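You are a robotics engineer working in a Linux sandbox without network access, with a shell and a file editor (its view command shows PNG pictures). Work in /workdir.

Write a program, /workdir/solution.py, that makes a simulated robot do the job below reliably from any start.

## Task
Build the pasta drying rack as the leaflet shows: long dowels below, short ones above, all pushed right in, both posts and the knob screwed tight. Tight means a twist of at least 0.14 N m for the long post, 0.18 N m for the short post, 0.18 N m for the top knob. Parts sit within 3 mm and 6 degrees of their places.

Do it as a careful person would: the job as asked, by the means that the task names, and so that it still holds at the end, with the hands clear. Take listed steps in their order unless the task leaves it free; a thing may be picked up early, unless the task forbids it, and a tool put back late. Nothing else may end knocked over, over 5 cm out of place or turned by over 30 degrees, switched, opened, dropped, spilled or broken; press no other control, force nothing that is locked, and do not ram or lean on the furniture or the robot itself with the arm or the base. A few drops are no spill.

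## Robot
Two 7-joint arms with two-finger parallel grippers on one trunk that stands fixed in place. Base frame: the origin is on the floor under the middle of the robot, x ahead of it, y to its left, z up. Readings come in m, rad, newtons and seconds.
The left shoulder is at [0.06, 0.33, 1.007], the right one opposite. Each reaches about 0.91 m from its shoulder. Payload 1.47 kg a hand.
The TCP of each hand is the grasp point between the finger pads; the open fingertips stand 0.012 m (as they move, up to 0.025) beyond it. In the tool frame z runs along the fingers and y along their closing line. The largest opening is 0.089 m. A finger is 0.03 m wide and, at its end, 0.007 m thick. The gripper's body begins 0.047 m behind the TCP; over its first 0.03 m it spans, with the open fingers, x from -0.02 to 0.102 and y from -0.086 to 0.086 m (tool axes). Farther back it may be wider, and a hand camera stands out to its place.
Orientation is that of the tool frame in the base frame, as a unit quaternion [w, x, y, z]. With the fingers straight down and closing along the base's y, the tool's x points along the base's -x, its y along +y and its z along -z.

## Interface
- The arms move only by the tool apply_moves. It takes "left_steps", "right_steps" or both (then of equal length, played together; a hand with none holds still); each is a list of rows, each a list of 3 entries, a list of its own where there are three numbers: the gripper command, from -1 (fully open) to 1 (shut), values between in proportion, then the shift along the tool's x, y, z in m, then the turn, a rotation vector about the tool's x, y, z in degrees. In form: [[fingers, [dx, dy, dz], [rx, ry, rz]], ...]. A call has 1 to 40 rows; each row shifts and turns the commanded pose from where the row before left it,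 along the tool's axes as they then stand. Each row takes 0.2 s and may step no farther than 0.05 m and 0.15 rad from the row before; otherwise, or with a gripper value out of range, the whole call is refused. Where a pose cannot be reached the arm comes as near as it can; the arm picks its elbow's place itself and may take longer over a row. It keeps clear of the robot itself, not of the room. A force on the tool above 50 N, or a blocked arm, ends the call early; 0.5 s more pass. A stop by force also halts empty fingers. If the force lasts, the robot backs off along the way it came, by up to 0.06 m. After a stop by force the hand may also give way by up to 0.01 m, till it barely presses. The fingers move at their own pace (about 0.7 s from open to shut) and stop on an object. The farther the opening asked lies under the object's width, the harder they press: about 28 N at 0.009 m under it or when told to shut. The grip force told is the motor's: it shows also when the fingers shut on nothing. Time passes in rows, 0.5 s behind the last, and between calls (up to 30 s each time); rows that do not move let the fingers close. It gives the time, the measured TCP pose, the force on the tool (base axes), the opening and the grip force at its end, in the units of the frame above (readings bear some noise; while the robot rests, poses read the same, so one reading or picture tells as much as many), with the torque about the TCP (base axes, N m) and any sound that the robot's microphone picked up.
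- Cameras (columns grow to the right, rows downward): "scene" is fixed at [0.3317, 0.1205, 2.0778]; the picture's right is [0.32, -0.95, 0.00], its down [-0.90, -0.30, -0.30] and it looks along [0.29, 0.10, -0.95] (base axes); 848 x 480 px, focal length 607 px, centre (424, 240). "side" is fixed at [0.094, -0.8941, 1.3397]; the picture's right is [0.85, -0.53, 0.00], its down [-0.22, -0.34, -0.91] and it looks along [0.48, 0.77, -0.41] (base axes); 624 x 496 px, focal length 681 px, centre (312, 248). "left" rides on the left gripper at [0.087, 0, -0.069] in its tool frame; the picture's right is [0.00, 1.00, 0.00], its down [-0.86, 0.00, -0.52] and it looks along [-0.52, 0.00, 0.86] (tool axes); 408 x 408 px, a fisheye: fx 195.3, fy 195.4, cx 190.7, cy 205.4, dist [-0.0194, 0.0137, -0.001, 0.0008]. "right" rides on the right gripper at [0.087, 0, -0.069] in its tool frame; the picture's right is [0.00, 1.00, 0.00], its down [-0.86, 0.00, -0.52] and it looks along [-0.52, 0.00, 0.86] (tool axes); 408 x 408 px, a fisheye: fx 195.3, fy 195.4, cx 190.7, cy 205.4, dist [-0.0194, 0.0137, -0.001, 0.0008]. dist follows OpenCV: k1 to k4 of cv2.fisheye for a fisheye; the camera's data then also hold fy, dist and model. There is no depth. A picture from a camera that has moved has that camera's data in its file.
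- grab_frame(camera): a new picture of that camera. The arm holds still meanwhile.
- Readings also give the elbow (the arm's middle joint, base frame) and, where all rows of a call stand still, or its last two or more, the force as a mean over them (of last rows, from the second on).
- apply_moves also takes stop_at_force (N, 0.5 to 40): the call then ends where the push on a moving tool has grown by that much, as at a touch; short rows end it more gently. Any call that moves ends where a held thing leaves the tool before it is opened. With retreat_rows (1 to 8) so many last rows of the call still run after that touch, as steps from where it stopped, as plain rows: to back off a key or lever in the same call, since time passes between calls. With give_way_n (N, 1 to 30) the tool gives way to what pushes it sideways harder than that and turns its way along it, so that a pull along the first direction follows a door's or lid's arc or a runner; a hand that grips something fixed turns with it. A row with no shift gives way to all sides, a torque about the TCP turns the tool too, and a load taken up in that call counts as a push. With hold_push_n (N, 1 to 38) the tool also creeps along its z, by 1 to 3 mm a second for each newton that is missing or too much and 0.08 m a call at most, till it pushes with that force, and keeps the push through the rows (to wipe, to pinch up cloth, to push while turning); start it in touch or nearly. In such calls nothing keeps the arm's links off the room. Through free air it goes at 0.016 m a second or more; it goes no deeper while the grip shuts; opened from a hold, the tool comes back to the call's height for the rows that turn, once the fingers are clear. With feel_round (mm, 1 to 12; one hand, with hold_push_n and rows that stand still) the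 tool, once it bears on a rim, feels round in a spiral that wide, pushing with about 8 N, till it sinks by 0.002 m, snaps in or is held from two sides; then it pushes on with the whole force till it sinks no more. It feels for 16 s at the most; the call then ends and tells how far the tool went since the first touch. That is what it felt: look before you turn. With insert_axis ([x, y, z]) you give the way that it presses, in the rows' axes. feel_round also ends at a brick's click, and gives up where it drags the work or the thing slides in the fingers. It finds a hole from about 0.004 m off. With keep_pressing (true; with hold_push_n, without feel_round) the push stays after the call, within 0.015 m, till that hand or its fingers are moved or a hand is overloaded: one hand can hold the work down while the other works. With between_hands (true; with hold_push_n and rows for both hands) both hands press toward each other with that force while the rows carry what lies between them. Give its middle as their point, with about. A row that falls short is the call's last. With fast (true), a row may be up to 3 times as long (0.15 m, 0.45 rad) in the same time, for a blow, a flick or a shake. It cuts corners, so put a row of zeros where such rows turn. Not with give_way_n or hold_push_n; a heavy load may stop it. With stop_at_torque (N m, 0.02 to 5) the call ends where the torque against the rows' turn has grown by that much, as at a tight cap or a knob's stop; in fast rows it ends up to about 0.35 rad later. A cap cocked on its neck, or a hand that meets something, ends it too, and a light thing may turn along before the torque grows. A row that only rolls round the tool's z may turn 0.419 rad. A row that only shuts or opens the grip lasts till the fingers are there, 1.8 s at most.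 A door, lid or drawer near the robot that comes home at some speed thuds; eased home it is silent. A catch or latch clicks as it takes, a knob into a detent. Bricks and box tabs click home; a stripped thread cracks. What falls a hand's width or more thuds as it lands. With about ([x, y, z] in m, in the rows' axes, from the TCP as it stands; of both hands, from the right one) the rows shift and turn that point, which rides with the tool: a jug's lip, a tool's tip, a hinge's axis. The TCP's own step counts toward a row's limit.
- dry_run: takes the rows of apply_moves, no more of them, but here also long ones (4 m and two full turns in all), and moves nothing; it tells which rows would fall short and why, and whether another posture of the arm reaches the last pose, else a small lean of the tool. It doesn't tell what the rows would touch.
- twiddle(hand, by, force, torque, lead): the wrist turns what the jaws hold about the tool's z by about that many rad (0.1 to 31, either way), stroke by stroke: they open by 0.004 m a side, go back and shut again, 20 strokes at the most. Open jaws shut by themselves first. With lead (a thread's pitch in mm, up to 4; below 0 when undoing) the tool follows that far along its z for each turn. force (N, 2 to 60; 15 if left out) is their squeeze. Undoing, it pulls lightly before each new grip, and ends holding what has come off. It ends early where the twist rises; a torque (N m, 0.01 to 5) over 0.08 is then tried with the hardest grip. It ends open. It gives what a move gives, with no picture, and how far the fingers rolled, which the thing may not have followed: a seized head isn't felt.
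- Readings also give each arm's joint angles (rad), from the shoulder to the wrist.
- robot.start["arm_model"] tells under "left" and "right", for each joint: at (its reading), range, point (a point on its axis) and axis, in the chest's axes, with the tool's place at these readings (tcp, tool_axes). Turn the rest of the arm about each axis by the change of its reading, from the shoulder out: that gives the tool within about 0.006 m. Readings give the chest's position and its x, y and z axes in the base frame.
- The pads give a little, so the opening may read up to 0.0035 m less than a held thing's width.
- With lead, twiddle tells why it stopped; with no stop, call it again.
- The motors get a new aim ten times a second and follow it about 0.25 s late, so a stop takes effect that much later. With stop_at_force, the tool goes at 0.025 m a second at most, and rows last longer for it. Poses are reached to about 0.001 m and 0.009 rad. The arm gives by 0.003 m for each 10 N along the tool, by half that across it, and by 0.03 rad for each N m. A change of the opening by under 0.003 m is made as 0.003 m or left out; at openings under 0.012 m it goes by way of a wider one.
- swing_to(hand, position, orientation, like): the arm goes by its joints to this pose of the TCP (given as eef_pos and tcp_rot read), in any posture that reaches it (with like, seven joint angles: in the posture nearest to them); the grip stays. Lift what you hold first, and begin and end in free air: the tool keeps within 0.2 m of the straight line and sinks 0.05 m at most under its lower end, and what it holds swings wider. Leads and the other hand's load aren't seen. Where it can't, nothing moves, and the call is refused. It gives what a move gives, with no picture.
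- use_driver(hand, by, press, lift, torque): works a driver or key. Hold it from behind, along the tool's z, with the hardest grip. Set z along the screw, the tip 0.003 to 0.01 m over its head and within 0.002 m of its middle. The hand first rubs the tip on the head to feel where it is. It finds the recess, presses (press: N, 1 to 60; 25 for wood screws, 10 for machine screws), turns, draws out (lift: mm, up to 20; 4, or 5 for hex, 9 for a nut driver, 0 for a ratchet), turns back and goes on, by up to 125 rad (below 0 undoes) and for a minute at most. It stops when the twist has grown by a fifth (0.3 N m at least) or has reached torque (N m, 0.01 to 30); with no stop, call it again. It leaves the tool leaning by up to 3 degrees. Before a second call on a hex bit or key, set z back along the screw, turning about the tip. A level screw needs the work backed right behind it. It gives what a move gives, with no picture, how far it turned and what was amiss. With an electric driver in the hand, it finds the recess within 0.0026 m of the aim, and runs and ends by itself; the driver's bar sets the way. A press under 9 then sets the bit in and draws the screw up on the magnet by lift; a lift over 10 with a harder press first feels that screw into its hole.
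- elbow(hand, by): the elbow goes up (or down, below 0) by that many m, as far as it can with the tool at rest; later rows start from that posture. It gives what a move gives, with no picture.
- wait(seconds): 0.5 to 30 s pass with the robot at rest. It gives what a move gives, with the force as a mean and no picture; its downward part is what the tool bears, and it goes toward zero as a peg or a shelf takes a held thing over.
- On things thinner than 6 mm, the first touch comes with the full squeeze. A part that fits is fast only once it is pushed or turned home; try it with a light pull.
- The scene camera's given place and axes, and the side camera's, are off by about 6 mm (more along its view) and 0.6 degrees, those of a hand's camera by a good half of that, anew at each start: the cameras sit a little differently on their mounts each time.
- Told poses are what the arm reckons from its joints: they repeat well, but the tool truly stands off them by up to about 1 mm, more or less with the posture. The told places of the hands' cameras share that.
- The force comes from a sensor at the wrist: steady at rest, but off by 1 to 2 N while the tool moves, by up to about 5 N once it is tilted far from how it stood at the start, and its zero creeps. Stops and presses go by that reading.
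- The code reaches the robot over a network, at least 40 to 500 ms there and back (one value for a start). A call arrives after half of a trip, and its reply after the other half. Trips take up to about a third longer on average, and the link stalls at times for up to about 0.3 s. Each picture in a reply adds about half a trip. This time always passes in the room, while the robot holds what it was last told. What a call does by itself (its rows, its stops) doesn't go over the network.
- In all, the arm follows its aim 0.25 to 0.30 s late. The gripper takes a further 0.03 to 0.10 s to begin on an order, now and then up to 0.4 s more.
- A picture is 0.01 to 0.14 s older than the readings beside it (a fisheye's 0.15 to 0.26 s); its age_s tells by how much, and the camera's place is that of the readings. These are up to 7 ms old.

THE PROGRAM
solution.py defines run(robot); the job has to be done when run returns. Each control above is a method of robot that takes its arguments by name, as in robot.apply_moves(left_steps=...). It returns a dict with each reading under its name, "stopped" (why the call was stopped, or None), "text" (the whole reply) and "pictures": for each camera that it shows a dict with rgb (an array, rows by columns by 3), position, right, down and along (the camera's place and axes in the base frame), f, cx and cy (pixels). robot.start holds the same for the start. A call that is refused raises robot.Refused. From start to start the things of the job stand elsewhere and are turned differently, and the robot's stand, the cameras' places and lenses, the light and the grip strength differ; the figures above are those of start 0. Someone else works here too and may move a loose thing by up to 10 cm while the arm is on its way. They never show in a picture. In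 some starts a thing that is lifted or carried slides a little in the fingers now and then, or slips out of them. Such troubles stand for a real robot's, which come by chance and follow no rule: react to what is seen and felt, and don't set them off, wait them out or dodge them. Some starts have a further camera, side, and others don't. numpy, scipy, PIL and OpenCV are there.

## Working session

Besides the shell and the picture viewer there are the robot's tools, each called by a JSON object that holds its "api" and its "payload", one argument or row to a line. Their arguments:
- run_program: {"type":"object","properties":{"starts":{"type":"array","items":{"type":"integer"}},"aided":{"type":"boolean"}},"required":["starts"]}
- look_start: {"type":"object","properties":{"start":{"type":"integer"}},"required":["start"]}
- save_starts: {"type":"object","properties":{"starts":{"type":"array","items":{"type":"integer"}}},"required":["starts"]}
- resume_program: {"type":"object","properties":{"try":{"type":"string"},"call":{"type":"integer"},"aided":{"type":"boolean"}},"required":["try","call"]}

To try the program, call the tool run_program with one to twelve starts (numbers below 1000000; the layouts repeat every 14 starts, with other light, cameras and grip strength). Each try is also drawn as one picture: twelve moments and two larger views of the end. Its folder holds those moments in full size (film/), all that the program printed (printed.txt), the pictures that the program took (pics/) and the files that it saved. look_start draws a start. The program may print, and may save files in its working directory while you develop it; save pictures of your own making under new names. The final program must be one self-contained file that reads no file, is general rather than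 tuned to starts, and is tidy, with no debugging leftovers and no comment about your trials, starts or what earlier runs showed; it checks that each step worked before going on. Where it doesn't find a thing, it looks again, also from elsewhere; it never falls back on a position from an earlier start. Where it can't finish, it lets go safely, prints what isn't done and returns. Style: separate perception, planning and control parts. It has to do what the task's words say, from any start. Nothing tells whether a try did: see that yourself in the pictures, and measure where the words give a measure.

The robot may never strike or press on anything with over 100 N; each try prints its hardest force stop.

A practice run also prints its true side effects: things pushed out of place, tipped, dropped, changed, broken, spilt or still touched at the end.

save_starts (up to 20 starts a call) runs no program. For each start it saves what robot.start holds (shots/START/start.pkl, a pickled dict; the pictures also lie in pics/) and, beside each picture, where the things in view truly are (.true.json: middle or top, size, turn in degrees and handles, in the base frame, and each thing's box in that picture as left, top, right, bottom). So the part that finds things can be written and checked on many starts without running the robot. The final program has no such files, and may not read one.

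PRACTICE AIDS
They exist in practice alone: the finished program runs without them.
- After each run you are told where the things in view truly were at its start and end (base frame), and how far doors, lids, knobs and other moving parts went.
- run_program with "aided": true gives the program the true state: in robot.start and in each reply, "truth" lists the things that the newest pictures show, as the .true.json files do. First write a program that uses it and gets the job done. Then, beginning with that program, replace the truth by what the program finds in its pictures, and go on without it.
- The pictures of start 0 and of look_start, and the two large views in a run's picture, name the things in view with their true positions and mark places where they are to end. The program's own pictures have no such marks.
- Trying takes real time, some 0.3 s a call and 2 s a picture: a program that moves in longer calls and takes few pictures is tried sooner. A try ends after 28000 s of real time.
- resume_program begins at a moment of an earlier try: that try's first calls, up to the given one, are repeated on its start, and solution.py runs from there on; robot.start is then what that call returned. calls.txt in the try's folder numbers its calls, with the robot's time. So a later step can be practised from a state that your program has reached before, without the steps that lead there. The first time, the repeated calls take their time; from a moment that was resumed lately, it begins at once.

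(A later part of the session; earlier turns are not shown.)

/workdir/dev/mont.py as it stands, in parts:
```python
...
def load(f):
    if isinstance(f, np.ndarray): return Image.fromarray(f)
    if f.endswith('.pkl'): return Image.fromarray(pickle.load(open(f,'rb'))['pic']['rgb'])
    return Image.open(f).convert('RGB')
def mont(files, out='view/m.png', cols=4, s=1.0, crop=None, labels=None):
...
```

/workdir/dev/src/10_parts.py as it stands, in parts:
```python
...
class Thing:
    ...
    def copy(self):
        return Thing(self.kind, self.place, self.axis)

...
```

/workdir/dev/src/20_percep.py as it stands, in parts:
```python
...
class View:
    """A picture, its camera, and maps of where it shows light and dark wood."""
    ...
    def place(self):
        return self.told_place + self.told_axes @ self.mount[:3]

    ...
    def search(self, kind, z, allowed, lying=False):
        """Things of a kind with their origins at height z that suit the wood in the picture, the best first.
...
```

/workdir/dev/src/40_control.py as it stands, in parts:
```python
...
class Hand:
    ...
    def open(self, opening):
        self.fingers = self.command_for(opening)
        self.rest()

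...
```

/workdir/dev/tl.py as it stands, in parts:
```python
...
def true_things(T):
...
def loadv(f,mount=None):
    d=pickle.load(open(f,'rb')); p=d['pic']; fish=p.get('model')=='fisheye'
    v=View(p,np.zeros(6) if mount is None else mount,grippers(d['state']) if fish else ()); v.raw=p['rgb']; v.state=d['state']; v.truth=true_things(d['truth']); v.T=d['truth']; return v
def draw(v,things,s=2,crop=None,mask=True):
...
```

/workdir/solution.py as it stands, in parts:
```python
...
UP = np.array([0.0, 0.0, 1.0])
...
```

```bash
cd /workdir && cat dev/tl.py dev/t2.py dev/mont.py dev/pr.sh dev/mkx.sh; ls dev
```

```text
import pickle,json,glob,time,sys
sys.path.insert(0,'/workdir/dev')
from mont import mont
for f in ('00_head','10_parts','20_percep'): exec(compile(open(f'/workdir/dev/src/{f}.py').read(),f,'exec'))
np.set_printoptions(precision=2,suppress=True,linewidth=200)
KIND={'drying rack foot':FOOT,'hub':HUB,'long post':LONG_POST,'short post':SHORT_POST,'top knob':KNOB,'long dowel':LONG_DOWEL,'short dowel':SHORT_DOWEL}
def true_things(T):
    out=[]
    for t in T or []:
        k=KIND.get(t['name'])
        if k is None: continue
        c=np.array(t['centre'])
        if k.lying: out.append(Thing(k,c,bearing(t['yaw']+90)))
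        else: out.append(Thing(k,at_height(c,t['foot_top_z'][0])))
    return out
def grippers(st):
    out=[]
    for h in ('left','right'):
        w,x,y,z=st[h+'_tcp_rot']; out.append((np.array(st[h+'_eef_pos']),Rotation.from_quat([x,y,z,w]).as_matrix(),st[h+'_grip_width']))
    return out
def loadv(f,mount=None):
    d=pickle.load(open(f,'rb')); p=d['pic']; fish=p.get('model')=='fisheye'
    v=View(p,np.zeros(6) if mount is None else mount,grippers(d['state']) if fish else ()); v.raw=p['rgb']; v.state=d['state']; v.truth=true_things(d['truth']); v.T=d['truth']; return v
def draw(v,things,s=2,crop=None,mask=True):
    im=v.raw.astype(np.float32).copy()
    if mask: im[v.clear==0]=im[v.clear==0]*0.6+[0,0,70]
    im=cv2.resize(im.astype(np.uint8),None,fx=s,fy=s,interpolation=cv2.INTER_CUBIC)
    for t in things:
        p,a,o,f=v.edges(t,2)
        if len(p)==0: continue
        for u,ok in zip((v.project(p)+0.5)*s-0.5,f): cv2.circle(im,(int(round(u[0])),int(round(u[1]))),1,(0,255,0) if ok else (255,0,0),-1)
    if crop: im=im[int(crop[1]*s):int(crop[3]*s),int(crop[0]*s):int(crop[2]*s)]
    return im
def classes(v): return (np.dstack([v.wood['dark']+v.wood['light'],v.wood['light']+0.3*v.green,0.4*(v.clear==0)])*255).clip(0,255).astype(np.uint8)
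exec(open('/workdir/dev/tl.py').read())
# mount from truth: every view has its own (nearly fixed) things
def calib(files, kinds=None):
    m=np.zeros(6); V=[loadv(f,m) for f in files]
    for it in range(3):
        H=np.diag(1/np.array([.004]*3+[.006]*3)**2); g=-H@m
        for v in V:
            for t in v.truth:
                if np.linalg.norm(t.centre-v.place)>0.35 or (t.place[2]>0.8 and t.kind.lying): continue
                p,a,o,f=v.edges(t,6 if it==0 else 3); p,a,o=p[f],a[f],o[f]
                if len(p)<8: continue
                d=np.linalg.norm(p-v.place,axis=1,keepdims=True)
                J=np.c_[-a@v.axes/d,np.cross(a,(p-v.place)/d)@v.axes]*195; r=o*195; w=1/(1+(r/(3 if it==0 else 1))**2)
                H+=J.T@(J*w[:,None]); g+=J.T@(w*r)
        m+=np.linalg.solve(H,g)
    return m,V
if __name__=='__main__':
    fs=[f for f in sorted(glob.glob('runs/016_start0/*.pkl')+glob.glob('runs/018_start0/d[01]*.pkl')+glob.glob('runs/019_start0/*.pkl')+glob.glob('runs/020_start0/[shk]*.pkl'))]
    side={}
    for f in fs:
        d=pickle.load(open(f,'rb'))
        if d['pic'].get('model')!='fisheye': continue
        h=min(('left','right'),key=lambda h:np.linalg.norm(d['pic']['position']-d['state'][h+'_eef_pos'])); side.setdefault(h,[]).append(f)
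    M={}
    for h in side:
        m,V=calib(side[h]); M[h]=m; print(h,len(V),m[:3]*1000,np.degrees(m[3:]))
        E={}
        for v,f in zip(V,side[h]):
            for t in v.truth:
                if np.linalg.norm(t.centre-v.place)>0.3 and t.kind is not FOOT: continue
                c=t.copy(); fit([c],[v],[LYING if t.kind.lying else STANDING]); p,a,o,ok=v.edges(c,2)
                if c.support>0.4: E.setdefault(t.kind.name,[]).append(np.r_[(c.place-t.place)*1000,c.support,np.median(o[ok])*195])
        for k,e in E.items(): e=np.array(e); print('  ',k,len(e),'mean',e.mean(0),'sd',e.std(0),'max',np.abs(e[:,:2]).max())
    pickle.dump((M,side),open('dev/mount0.pkl','wb'))
import sys, argparse, pickle, numpy as np
from PIL import Image, ImageDraw
def load(f):
    if isinstance(f, np.ndarray): return Image.fromarray(f)
    if f.endswith('.pkl'): return Image.fromarray(pickle.load(open(f,'rb'))['pic']['rgb'])
    return Image.open(f).convert('RGB')
def mont(files, out='view/m.png', cols=4, s=1.0, crop=None, labels=None):
    ims=[]
    for i,f in enumerate(files):
        im=load(f)
        if crop: im=im.crop(crop)
        im=im.resize((int(im.width*s),int(im.height*s)),Image.LANCZOS if s!=1 else Image.NEAREST)
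        lab = labels[i] if labels else (f.split('/')[-1] if isinstance(f,str) else '')
        ImageDraw.Draw(im).text((3,3),lab,fill=(255,255,0)); ims.append(im)
    w=max(i.width for i in ims); h=max(i.height for i in ims); rows=(len(ims)+cols-1)//cols
    M=Image.new('RGB',(w*min(cols,len(ims)),h*rows))
    for k,im in enumerate(ims): M.paste(im,((k%cols)*w,(k//cols)*h))
    M.save(out)
if __name__=='__main__':
    ap=argparse.ArgumentParser(); ap.add_argument('files',nargs='+'); ap.add_argument('-o',default='view/m.png'); ap.add_argument('-c',type=int,default=4); ap.add_argument('-s',type=float,default=1); ap.add_argument('--crop',type=int,nargs=4)
    a=ap.parse_args(); mont(a.files,a.o,a.c,a.s,crop=a.crop)
sed 's/      push/ |/g; s/ T=\[[^]]*\]//; s/(left hand): the force on.*//; s/(right hand): the force on.*//' /workdir/runs/$1*/printed.txt | cut -c1-${2:-250}
cd /workdir; cat dev/src/00_head.py dev/src/30_plan.py dev/src/40_control.py dev/x_common.py dev/$1.py > solution.py
base.py
e1.py
e10.py
e11.py
e12.py
e13.py
e14.py
e15.py
e16.py
e17.py
e2.py
e3.py
e4.py
e5.py
e6.py
e7.py
e8.py
e9.py
kin.py
mkx.sh
mont.py
mount0.pkl
pr.sh
src
t1.py
t2.py
t_col.py
t_ik.py
t_kin.py
t_reach.py
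t_sw.py
tl.py
x_common.py
xb.py
```

View /workdir/start0/pics/000_scene.png

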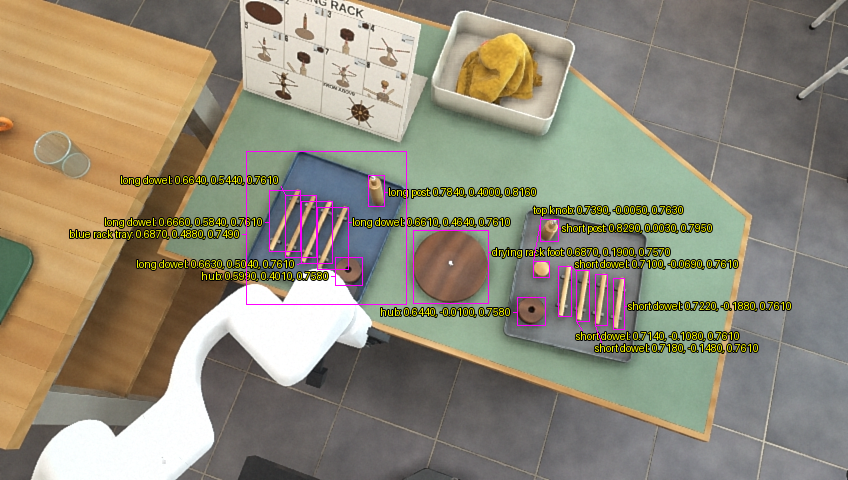

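```bash
cd /workdir && cat > dev/t3.py <<'E'
exec(open('/workdir/dev/tl.py').read())
M,side=pickle.load(open('dev/mount0.pkl','rb'))
for h in side:
    for f in side[h]:
        v=loadv(f,M[h]); s=''
        for t in v.truth:
            if np.linalg.norm(t.centre-v.place)>0.3 and t.kind is not FOOT: continue
            c=t.copy(); fit([c],[v],[LYING if t.kind.lying else STANDING]); e=(c.place-t.place)*1000
            if t.kind.lying: e=np.array([e@t.axis, e@np.cross(UP,t.axis)])
            s+=f" {t.kind.name.replace('long ','L').replace('short ','S')[:4]}{'^' if t.place[2]>0.8 else ''}({e[0]:.1f},{e[1]:.1f}|{c.support:.1f})"
        print(f[5:8],f.split('/')[-1][:-4],h[0],s)
E
python dev/t3.py | cut -c1-220 | head -70
```

```text
016 foot0 l  foot(-0.2,0.6|1.0)
016 foot1 l  foot(-1.0,-0.7|0.9) hub(0.0,0.0|0.0) hub(-0.1,1.6|0.9) Sdow(-2.1,4.7|0.9) Lpos(-1.7,-3.1|1.0) Spos(-4.0,3.6|1.0) knob(-1.6,2.1|0.6)
016 foot2 l  foot(1.1,1.1|0.9)
016 hub0 l  foot(0.6,-6.6|0.7) hub(1.9,-0.9|1.0) Ldow(0.5,-0.7|1.0)
016 hub1 l  foot(0.2,-0.1|0.8) hub^(-1.1,-1.5|0.3) Lpos(-0.5,-0.6|0.3)
016 hub2 l  foot(-1.4,0.6|1.0) hub^(0.0,0.0|0.0) Lpos(1.9,1.9|0.2)
016 post0 l  foot(0.0,0.0|0.0)
016 post1 l  foot(0.2,-1.0|1.0) Lpos(-0.2,-2.2|0.8)
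016 post2 l  foot(0.1,-1.5|1.0) hub(-0.4,-1.7|1.0) hub(-0.4,0.0|1.0) Lpos(-1.1,-1.4|0.8)
016 post3 l  foot(-0.1,-0.7|1.0) Lpos(-0.3,-1.6|0.8)
018 d0a l  foot(-1.7,-7.2|0.7) Ldow(-0.8,-0.8|1.0) Ldow(-1.2,-0.2|1.0) Ldow(-1.2,-0.5|1.0)
018 d0d l  foot(0.2,-2.1|0.7) hub^(-1.0,-0.2|0.6) Ldow^(6.2,-0.5|0.7) Lpos(0.2,-0.7|0.4)
018 d0e l  foot(1.0,-1.7|0.8) hub^(-0.6,0.4|0.6) Ldow^(1.1,0.3|0.7) Lpos(0.6,1.2|0.3)
018 d0f l  foot(0.3,-1.3|0.7) hub^(-1.2,-0.1|0.6) Ldow^(-0.0,-1.1|0.3) Lpos(0.5,-0.8|0.2)
018 d0h l  foot(-0.6,-1.3|0.7) hub^(-2.1,-1.9|0.4) Ldow^(-0.0,-1.8|0.6) Lpos(-3.0,-2.5|0.2)
018 d1a l  foot(-1.4,-11.4|0.5) Ldow(-0.6,-1.7|1.0) Ldow(-0.7,-1.6|0.9) Ldow(0.3,-1.9|1.0)
018 d1d l  foot(0.6,-1.4|0.7) hub^(-0.6,0.0|0.7) Ldow^(1.1,0.9|0.7) Ldow^(6.8,0.0|0.7) Lpos(0.6,-1.4|0.3)
018 d1e l  foot(0.6,-1.6|0.7) hub^(-0.9,0.6|0.5) Ldow^(1.2,0.3|0.7) Ldow^(0.8,-0.2|0.7) Lpos(0.7,-0.4|0.4)
018 d1f l  foot(0.7,-1.3|0.7) hub^(-0.4,0.5|0.5) Ldow^(1.7,0.3|0.5) Ldow^(0.0,-0.2|0.3) Lpos(1.1,-1.8|0.3)
018 d1h l  foot(-0.7,-0.5|0.6) hub^(-1.7,-0.6|0.5) Ldow^(-0.5,1.0|0.7) Ldow^(0.0,-1.4|0.6) Lpos(-1.3,2.9|0.1)
019 d2a l  foot(-2.2,-11.6|0.6) Ldow(-0.9,-0.6|0.9) Ldow(-0.1,-0.6|1.0)
019 d2d l  foot(0.5,-1.8|0.8) hub^(-0.1,-0.5|0.7) Ldow^(2.6,0.4|0.6) Ldow^(2.6,0.4|0.6) Ldow^(7.9,-0.5|0.7) Lpos(0.7,-0.5|0.3)
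019 d2e l  foot(0.8,-1.5|0.8) hub^(-0.3,1.4|0.5) Ldow^(4.6,-0.3|0.5) Ldow^(3.3,0.1|0.6) Ldow^(0.7,0.1|0.7) Lpos(1.0,-0.6|0.3)
019 d2f l  foot(0.5,-0.8|0.7) hub^(-0.8,0.3|0.5) Ldow^(5.6,-0.1|0.6) Ldow^(2.9,0.4|0.6) Ldow^(0.0,-0.5|0.4) Lpos(0.7,1.1|0.3)
019 d2h l  foot(-0.3,-0.6|0.6) hub^(-1.4,-1.5|0.5) Ldow^(0.8,1.5|0.8) Ldow^(-0.3,0.0|0.7) Ldow^(0.0,-1.2|0.7) Lpos(-2.4,-1.2|0.2)
019 d2p l  foot(0.9,-8.1|0.6) hub^(-0.6,0.5|0.4) Ldow^(3.2,1.3|0.7) Ldow^(0.3,-0.1|0.6) Lpos(0.4,2.4|0.5)
019 d2q l  foot(2.3,-6.0|0.5) hub^(-3.7,2.4|0.3) Ldow^(0.0,0.8|0.2) Ldow^(3.5,0.9|0.7) Ldow^(-7.3,-0.6|0.6) Lpos(0.2,3.1|0.6)
019 d3a l  foot(-2.7,-12.8|0.7) Ldow(-0.0,-0.9|0.9)
019 d3d l  foot(0.4,-1.3|0.8) hub^(-0.2,0.4|0.6) Ldow^(0.1,1.0|0.7) Ldow^(3.6,-0.0|0.4) Ldow^(2.7,0.9|0.7) Ldow^(10.0,-0.5|0.5) Lpos(0.6,-0.9|0.4)
019 d3e l  foot(-0.1,-1.9|0.8) hub^(-1.4,1.7|0.5) Ldow^(1.9,-0.0|0.8) Ldow^(4.6,1.1|0.5) Ldow^(4.3,0.5|0.7) Ldow^(0.6,-0.2|0.6) Lpos(0.2,-3.9|0.3)
019 d3f l  foot(0.3,-1.0|0.7) hub^(-1.0,0.9|0.5) Ldow^(1.0,0.2|0.7) Ldow^(6.7,0.6|0.5) Ldow^(3.5,0.3|0.6) Ldow^(-0.0,-0.7|0.3) Lpos(0.9,-2.2|0.3)
019 d3h l  foot(-0.1,-1.4|0.6) hub^(-0.8,-0.3|0.5) Ldow^(0.2,1.9|0.8) Ldow^(0.9,-0.4|0.8) Ldow^(2.2,0.1|0.7) Ldow^(-0.0,-0.1|0.7) Lpos(0.9,-1.9|0.2)
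020 s0b l  foot(0.3,0.3|0.8) hub^(0.0,0.0|0.0) Ldow^(0.7,1.4|0.7) Ldow^(0.4,-0.7|0.7) Ldow^(-0.1,-0.8|0.6) Ldow^(5.5,0.9|0.5) hub^(-0.7,-0.9|0.2) Spos^(1.0,3.5|0.2)
020 s0c l  foot(0.6,0.3|0.4) hub^(0.0,0.0|0.0) Ldow^(1.7,1.4|0.7) Ldow^(0.2,-0.3|0.7) Ldow^(-2.9,-0.7|0.2) Ldow^(4.5,0.1|0.2) hub^(-1.0,-0.8|0.5) Sdow^(0.0,0.0|0.0) Lpos(-5.4,3.0|0.8) Spos^(1.1,1.6|0.2)
020 s0g l  foot(0.5,0.7|0.8) hub^(-2.4,-10.9|0.1) Ldow^(-0.0,0.4|0.7) Ldow^(-10.6,0.8|0.3) Ldow^(0.8,-0.5|0.5) Ldow^(1.5,0.4|0.6) hub^(-0.9,3.6|0.2) Sdow^(4.8,0.1|0.4) Spos^(2.2,-0.2|0.2)
020 s1b l  foot(0.8,0.6|0.8) hub^(0.0,0.0|0.0) Ldow^(1.6,0.2|0.7) Ldow^(0.5,-0.2|0.7) Ldow^(1.2,-4.9|0.4) Ldow^(6.9,0.7|0.6) hub^(-1.2,-0.5|0.3) Sdow^(5.4,-1.3|0.7) Spos^(5.3,1.6|0.2)
020 s1c l  foot(1.6,0.4|0.4) hub^(0.0,0.0|0.0) Ldow^(1.8,0.7|0.7) Ldow^(0.2,0.4|0.7) Ldow^(-5.5,1.8|0.2) Ldow^(5.3,-0.1|0.3) hub^(-1.4,-0.9|0.5) Sdow^(2.7,-1.1|0.2) Lpos(-4.8,2.7|0.7) Spos^(1.3,2.5|0.2)
020 s1g l  foot(-0.0,-0.9|0.8) hub^(-3.8,-12.1|0.1) Ldow^(0.4,1.8|0.7) Ldow^(5.5,-1.5|0.3) Ldow^(0.7,-4.1|0.4) Ldow^(3.0,0.2|0.6) hub^(-0.6,-1.2|0.2) Sdow^(5.4,-1.2|0.6) Sdow^(4.5,0.8|0.5) Spos^(2.8,0.6|0.2)
020 s2b l  foot(1.4,0.5|0.8) hub^(0.0,0.0|0.0) Ldow^(0.1,0.6|0.7) Ldow^(0.4,-1.2|0.6) Ldow^(0.6,-0.5|0.4) Ldow^(3.2,3.8|0.5) hub^(-0.8,-0.8|0.3) Sdow^(-0.0,-0.3|0.4) Sdow^(6.2,-1.8|0.7) Spos^(3.0,-1.4|0.3)
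020 s2c l  foot(1.2,-0.1|0.5) hub^(0.0,0.0|0.0) Ldow^(0.9,0.9|0.7) Ldow^(0.5,-0.6|0.7) Ldow^(-3.1,6.5|0.3) Ldow^(4.7,2.7|0.3) hub^(-1.4,-1.2|0.4) Sdow^(-0.0,-0.6|0.1) Sdow^(4.6,-6.6|0.2) Lpos(-4.1,0.7|0.8) Spos^(3.8,2.4|
020 s2g l  foot(0.3,-0.5|0.8) hub^(0.0,0.0|0.0) Ldow^(0.4,1.1|0.7) Ldow^(5.0,-0.2|0.3) Ldow^(1.6,-0.8|0.4) Ldow^(2.9,3.4|0.4) hub^(-1.1,-0.7|0.3) Sdow^(7.8,0.1|0.6) Sdow^(5.2,-1.5|0.6) Sdow^(4.3,-1.4|0.4) Spos^(2.6,0.3|0
020 s3b l  foot(-0.2,1.3|0.8) hub^(0.0,0.0|0.0) Ldow^(2.2,0.6|0.5) Ldow^(1.0,-0.4|0.7) Ldow^(-1.2,-0.3|0.4) Ldow^(3.3,0.5|0.3) hub^(-1.4,-0.2|0.3) Sdow^(1.6,0.6|0.6) Sdow^(-0.0,-0.7|0.2) Sdow^(5.3,-1.0|0.3) Spos^(2.0,1.0
020 s3c l  foot(0.8,-0.1|0.4) hub^(0.0,0.0|0.0) Ldow^(2.2,1.7|0.5) Ldow^(0.5,-0.0|0.7) Ldow^(-2.7,-3.7|0.2) Ldow^(1.4,-0.1|0.2) hub^(-1.3,-1.0|0.4) Sdow^(0.8,1.6|0.6) Sdow^(-0.0,-1.1|0.1) Sdow^(4.5,-5.8|0.1) Lpos(-4.7,4.
020 s3g l  foot(1.3,-1.1|0.8) hub^(-4.8,-11.1|0.1) Ldow^(0.8,1.6|0.5) Ldow^(7.6,-0.7|0.3) Ldow^(3.9,-0.9|0.3) Ldow^(0.8,1.2|0.3) hub^(-0.1,-0.8|0.4) Sdow^(-0.7,0.8|0.6) Sdow^(8.4,0.9|0.5) Sdow^(6.8,-1.3|0.5) Sdow^(5.1,-0
018 d0b r  foot(0.1,-0.3|1.0) hub^(0.0,0.0|0.0) Lpos(-1.5,-5.1|0.1)
018 d0c r  foot(0.1,0.1|1.0) hub^(0.0,0.0|0.0) Ldow^(0.0,0.0|0.0) Lpos(7.4,7.3|0.1)
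018 d0g r  foot(0.2,0.8|1.0) hub^(0.3,0.5|0.0) Ldow^(-0.0,0.6|0.5) Lpos(-2.0,2.6|0.0)
018 d1b r  foot(-0.8,0.2|1.0) hub^(-1.0,0.2|0.1) Ldow^(0.0,0.1|0.5) Lpos(-0.0,0.0|0.0)
018 d1c r  foot(0.2,0.6|1.0) hub^(-0.4,0.3|0.1) Ldow^(0.0,0.0|0.0) Lpos(2.0,1.7|0.1)
018 d1g r  foot(-0.5,0.3|0.9) hub^(-0.6,0.2|0.1) Ldow^(-0.0,-0.4|0.5) Ldow^(0.0,-0.4|0.5) Lpos(-1.3,2.6|0.1)
019 d2b r  foot(-0.1,1.0|0.9) hub^(-0.2,0.5|0.1) Ldow^(5.6,0.0|0.5) Ldow^(-0.0,0.2|0.5) Lpos(-0.5,3.3|0.2)
019 d2c r  foot(0.2,0.5|1.0) hub^(0.0,-0.0|0.2) Ldow^(3.4,3.9|0.1) Ldow^(-0.0,-0.1|0.1) Lpos(-4.0,1.2|0.2)
019 d2g r  foot(-0.8,2.1|0.8) hub^(-1.3,-0.2|0.2) Ldow^(0.0,0.6|0.4) Ldow^(0.0,-0.4|0.3) Ldow^(18.3,-1.0|0.4) Lpos(0.0,0.0|0.0)
019 d3b r  foot(-1.1,0.0|0.9) hub^(-1.1,-0.1|0.1) Ldow^(1.8,0.3|0.8) Ldow^(0.0,-0.2|0.5) Ldow^(-0.0,0.0|0.5) Lpos(-6.1,-8.4|0.0)
019 d3c r  foot(-0.1,0.3|0.8) hub^(-0.4,0.1|0.3) Ldow^(0.3,0.1|0.8) Ldow^(0.0,0.0|0.0) Ldow^(0.0,0.0|0.0) Lpos(-4.3,0.7|0.1)
019 d3g r  foot(-0.1,0.4|0.8) hub^(0.1,-0.5|0.2) Ldow^(-0.6,0.7|0.8) Ldow^(0.0,-0.6|0.4) Ldow^(0.0,-0.3|0.5) Ldow^(-0.0,0.5|0.4) Lpos(-6.0,-3.7|0.1)
019 sp0 r  foot(-2.0,2.4|1.0) Ldow^(0.2,-0.4|1.0) Spos(-0.5,-0.0|1.0) knob(0.0,0.0|0.0)
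019 sp1 r  foot(0.0,-0.6|0.9) hub^(-3.9,-1.1|0.1) Ldow^(0.1,1.5|0.8) Ldow^(-0.0,-0.2|0.1) Ldow^(-2.2,3.0|0.4) Ldow^(1.5,1.0|0.8) Lpos(6.3,2.6|0.3) Spos^(0.1,-0.8|0.6)
019 sp2 r  foot(0.6,0.8|0.8) hub^(3.1,4.1|0.1) Ldow^(1.0,0.5|0.8) Ldow^(0.7,-4.4|0.3) Ldow^(0.0,0.0|0.0) Ldow^(0.8,0.1|0.8) Lpos(6.0,0.8|0.3) Spos^(-0.5,0.0|0.9)
019 sp3 r  foot(0.7,-0.0|0.9) hub^(0.8,-0.2|0.2) Ldow^(0.5,1.1|0.8) Ldow^(0.0,-1.5|0.4) Ldow^(0.0,-1.3|0.5) Ldow^(1.0,0.6|0.8) Spos^(0.7,-0.7|0.8)
020 hub0 r  foot(-1.6,5.3|0.8) hub^(-0.3,-0.2|0.6) Ldow^(0.2,-0.8|0.8) Ldow^(-15.9,-0.5|0.8) Ldow^(0.0,-0.6|0.6) hub(-0.1,0.7|0.9) Sdow(0.5,-0.2|1.0) Spos^(0.4,-1.5|0.7) knob(1.4,-0.4|1.0)
020 hub1 r  foot(-2.0,2.4|0.5) hub^(0.0,0.0|0.0) Ldow^(1.1,-0.1|0.6) Ldow^(0.8,-0.6|0.4) Ldow^(-1.4,0.2|0.2) Ldow^(0.5,-0.3|0.6) hub^(-0.4,0.2|0.8) Spos^(-4.2,1.8|0.4)
020 hub2 r  foot(0.3,-0.1|0.9) hub^(0.0,0.0|0.0) Ldow^(0.6,1.4|0.7) Ldow^(2.1,-1.5|0.5) Ldow^(1.7,1.5|0.6) hub^(0.7,-0.6|0.1) Spos^(-4.4,-1.0|0.2)
020 k0 r  foot(-0.9,2.0|0.8) hub^(-0.8,-0.7|0.5) Ldow^(-0.3,0.0|0.9) Ldow^(0.0,-0.3|0.8) hub^(0.0,0.0|0.0) Sdow^(0.0,0.0|0.0) Sdow^(0.0,0.0|0.0) Sdow^(0.0,0.0|0.0) Spos^(0.0,0.0|0.0) knob(0.1,-0.1|1.0)
020 k1 r  foot(-3.3,4.4|0.7) hub^(5.9,9.5|0.1) hub^(-3.4,3.1|0.2) Sdow^(4.7,-1.4|0.7) Sdow^(0.6,-4.0|0.7) Sdow^(-1.6,0.7|0.7) Sdow^(-0.0,3.0|0.4) Spos^(0.0,0.0|0.0) knob^(-0.2,-1.0|0.8)
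020 k2 r  foot(0.0,0.1|0.8) hub^(0.0,0.0|0.0) Ldow^(1.6,0.7|0.7) Ldow^(0.0,0.0|0.0) Ldow^(0.0,0.0|0.0) Ldow^(1.2,0.8|0.7) hub^(-2.9,1.7|0.3) Sdow^(-0.3,0.6|0.7) Sdow^(1.6,0.5|0.7) Sdow^(2.6,-0.2|0.7) Sdow^(0.0,-1.1|0.2) 
020 k3 r  foot(-0.2,0.9|0.7) hub^(-0.5,0.1|0.3) Sdow^(0.5,-0.3|0.6) Sdow^(1.4,0.4|0.8) Sdow^(0.0,0.2|0.3) Sdow^(0.0,-0.9|0.4) Spos^(-0.9,-0.4|0.4) knob^(3.2,-1.9|0.6)
020 s0a r  foot(0.2,0.5|0.9)
020 s0d r  foot(-1.0,1.1|0.6) hub^(-0.9,0.6|0.1) Ldow^(1.3,0.0|0.8) Ldow^(-0.9,-1.7|0.2) Ldow^(2.0,-0.6|0.8) Ldow^(0.0,1.7|0.1) hub^(-0.1,0.3|0.9) Sdow^(-0.4,-0.1|0.6) Lpos(-1.2,0.0|0.3) Spos^(-0.2,-0.4|0.3)
020 s0e r  foot(-0.3,1.1|0.6) hub^(1.9,9.5|0.1) Ldow^(0.6,-0.0|0.8) Ldow^(10.9,2.9|0.4) Ldow^(3.2,-0.4|0.8) Ldow^(1.1,1.0|0.1) hub^(0.4,0.1|0.9) Sdow^(-0.7,-0.2|0.8) Lpos(0.6,5.0|0.4) Spos^(0.2,-0.3|0.2)
```

```bash
cd /workdir && cat > dev/t4.py <<'E'
exec(open('/workdir/dev/tl.py').read())
M,side=pickle.load(open('dev/mount0.pkl','rb'))
ims=[];labs=[]
for a in sys.argv[1:]:
    r,n=a.split(':'); f=glob.glob(f'runs/{r}_start0/{n}.pkl')[0]; h='left' if f in side['left'] else 'right'
    v=loadv(f,M[h]); ims.append(draw(v,v.truth,s=2,crop=(10,0,380,380))); labs.append(a)
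mont(ims,cols=2,labels=labs)
E
python dev/t4.py 019:d2a 018:d0d 018:d0b 016:post1
```

```text
(no output)
```

View /workdir/view/m.png

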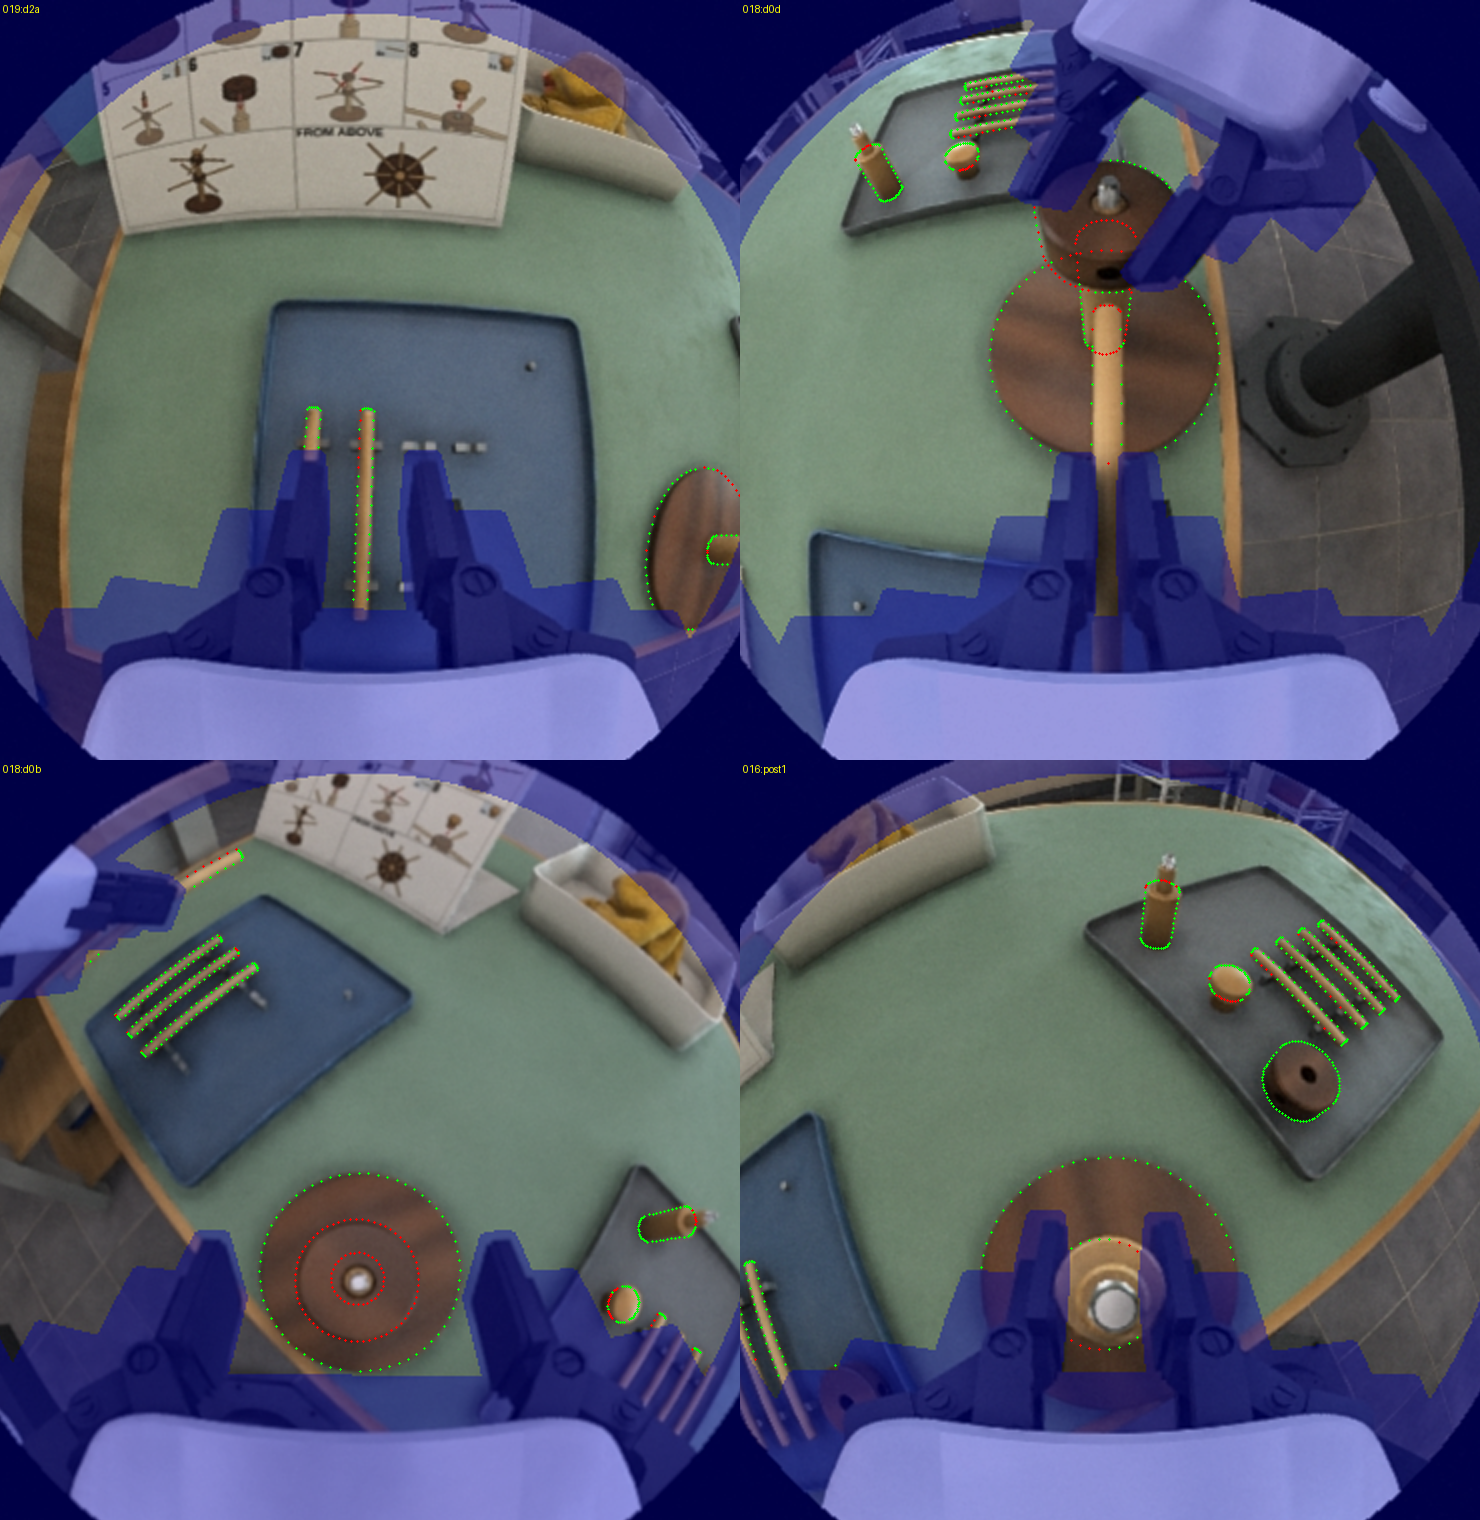

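```bash
cd /workdir
python - <<'E'
import pickle,json
d=pickle.load(open('shots/0/start.pkl','rb')); print(d.keys()); print(d['pictures'].keys(), d['pictures']['scene'].keys())
import glob; print(glob.glob('shots/0/pics/*'))
print(open(glob.glob('shots/0/pics/*scene*.true.json')[0]).read()[:900])
E
cat > dev/t5.py <<'E'
exec(open('/workdir/dev/tl.py').read())
def reach(p): return (p[...,0]>0.5)&(np.hypot(p[...,0]-0.06,np.abs(p[...,1])-0.33)<0.87)|((np.abs(p[...,1])<0.33)&(p[...,0]>0.5)&(p[...,0]<0.9))
for s in range(14):
    d=pickle.load(open(f'shots/{s}/start.pkl','rb')); T=json.load(open(glob.glob(f'shots/{s}/pics/*scene*.true.json')[0]))
    T=T if isinstance(T,list) else T.get('things',T.get('truth'))
    tr=true_things(T); v=View(d['pictures']['scene'],np.zeros(6)); out=f'{s}:'
    for k in (FOOT,HUB,LONG_POST,SHORT_POST,KNOB,LONG_DOWEL,SHORT_DOWEL):
        t0=time.time(); c=v.search(k,0.74+k.in_tray,reach,k.lying); dt=time.time()-t0
        out+=f' {k.name[:1]+k.name[-4:]}[{dt:.1f}s '
        for t in c[:6 if k.lying else 3]:
            near=min(tr,key=lambda o:np.linalg.norm(o.centre-t.centre)); e=np.linalg.norm(near.centre-t.centre)
            out+=('+' if near.kind is k and e<0.04 else 'x' if e<0.04 else '?')
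        out+=f'/{sum(o.kind is k for o in tr)}]'
    print(out)
E
python dev/t5.py
```

```text
dict_keys(['stopped', 'text', 'time', 'left_eef_pos', 'left_tcp_rot', 'left_contact_force', 'left_ft_torque', 'left_grip_width', 'left_finger_force', 'left_joint angles', 'left_elbow', 'right_eef_pos', 'right_tcp_rot', 'right_contact_force', 'right_ft_torque', 'right_grip_width', 'right_finger_force', 'right_joint angles', 'right_elbow', 'chest position', 'chest axes', 'pictures', 'arm_model'])
dict_keys(['scene', 'right', 'left', 'side']) dict_keys(['position', 'right', 'down', 'along', 'f', 'cx', 'cy', 'age_s', 'rgb'])
['shots/0/pics/000_scene.png', 'shots/0/pics/000_left.json', 'shots/0/pics/000_left.png', 'shots/0/pics/000_side.true.json', 'shots/0/pics/000_scene.json', 'shots/0/pics/000_scene.true.json', 'shots/0/pics/000_right.true.json', 'shots/0/pics/000_right.png', 'shots/0/pics/000_left.true.json', 'shots/0/pics/000_side.json', 'shots/0/pics/000_right.json', 'shots/0/pics/000_side.png']
{"time_s": 0.0, "things": [{"name": "drying rack foot", "centre": [0.687, 0.19, 0.757], "size": [0.17, 0.17, 0.034], "yaw": 170.0, "tilt": 0, "foot_top_z": [0.74, 0.774], "box": [413, 230, 488, 303]}, {"name": "hub", "centre": [0.599, 0.401, 0.758], "size": [0.058, 0.058, 0.026], "yaw": -92.0, "tilt": 0, "foot_top_z": [0.745, 0.771], "box": [335, 257, 362, 285]}, {"name": "long dowel", "centre": [0.661, 0.464, 0.761], "size": [0.01, 0.01, 0.155], "yaw": -92.0, "tilt": 90, "foot_top_z": [0.756, 0.766], "box": [317, 207, 348, 269]}, {"name": "long dowel", "centre": [0.663, 0.504, 0.761], "size": [0.01, 0.01, 0.155], "yaw": -92.0, "tilt": 90, "foot_top_z": [0.756, 0.766], "box": [301, 201, 332, 263]}, {"name": "long dowel", "centre": [0.664, 0.544, 0.761], "size": [0.01, 0.01, 0.155], "yaw":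 -92.0, "tilt": 90, "foot_top_z": [0.756, 0.766], "box": [285, 195, 316, 257]}, {"name": "long dowel"
0: ffoot[0.0s +/1] hhub[0.0s ++/2] lpost[0.1s +xx/1] spost[0.0s +xx/1] kknob[0.0s +x?/1] lowel[1.8s ?+++??/4] sowel[1.8s ++++?x/4]
1: ffoot[0.0s +/1] hhub[0.0s ++/2] lpost[0.0s +x?/1] spost[0.0s +xx/1] kknob[0.0s +xx/1] lowel[1.7s ++?++?/4] sowel[1.6s +++xxx/4]
2: ffoot[0.1s +/1] hhub[0.1s ++/2] lpost[0.0s +xx/1] spost[0.0s +x?/1] kknob[0.0s +xx/1] lowel[1.4s +??++?/4] sowel[1.3s +++x??/4]
3: ffoot[0.1s +/1] hhub[0.1s ++/2] lpost[0.1s +x?/1] spost[0.1s +xx/1] kknob[0.1s +x?/1] lowel[3.2s ?+??+?/4] sowel[3.0s +++?+?/4]
4: ffoot[0.1s +/1] hhub[0.1s ++/2] lpost[0.1s +x?/1] spost[0.1s +x?/1] kknob[0.0s +x?/1] lowel[2.2s ++?+??/4] sowel[2.1s +++xx?/4]
5: ffoot[0.1s +/1] hhub[0.1s ++?/2] lpost[0.1s +x?/1] spost[0.1s +xx/1] kknob[0.0s +xx/1] lowel[2.2s ????xx/4] sowel[2.1s ???+?+/4]
6: ffoot[0.1s +/1] hhub[0.1s ++?/2] lpost[0.1s +xx/1] spost[0.1s +xx/1] kknob[0.0s +x?/1] lowel[2.3s ??++++/4] sowel[2.2s +++x+?/4]
7: ffoot[0.1s +/1] hhub[0.1s ++/2] lpost[0.1s +x?/1] spost[0.1s +xx/1] kknob[0.0s +?x/1] lowel[2.3s ++++??/4] sowel[2.2s ++++xx/4]
8: ffoot[0.1s +/1] hhub[0.1s ++/2] lpost[0.1s +xx/1] spost[0.1s +xx/1] kknob[0.0s +xx/1] lowel[2.5s +++???/4] sowel[2.4s ++++xx/4]
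9: ffoot[0.1s +/1] hhub[0.1s ++/2] lpost[0.1s +xx/1] spost[0.1s +?x/1] kknob[0.0s +??/1] lowel[2.4s ++++??/4] sowel[2.4s +++xxx/4]
10: ffoot[0.1s +/1] hhub[0.1s ++/2] lpost[0.0s +xx/1] spost[0.0s +?x/1] kknob[0.0s +x?/1] lowel[1.7s ?+++?x/4] sowel[1.6s ++++xx/4]
11: ffoot[0.1s +/1] hhub[0.1s ++/2] lpost[0.1s +x?/1] spost[0.1s +xx/1] kknob[0.1s +xx/1] lowel[2.8s +?+?++/4] sowel[2.8s ++++xx/4]
12: ffoot[0.1s +/1] hhub[0.1s ++/2] lpost[0.0s +??/1] spost[0.0s +xx/1] kknob[0.0s +xx/1] lowel[1.9s ?+++xx/4] sowel[1.8s ++xx?x/4]
13: ffoot[0.1s +/1] hhub[0.1s ++/2] lpost[0.1s +xx/1] spost[0.1s +xx/1] kknob[0.1s +?x/1] lowel[2.9s ++++??/4] sowel[2.8s ++++xx/4]
```

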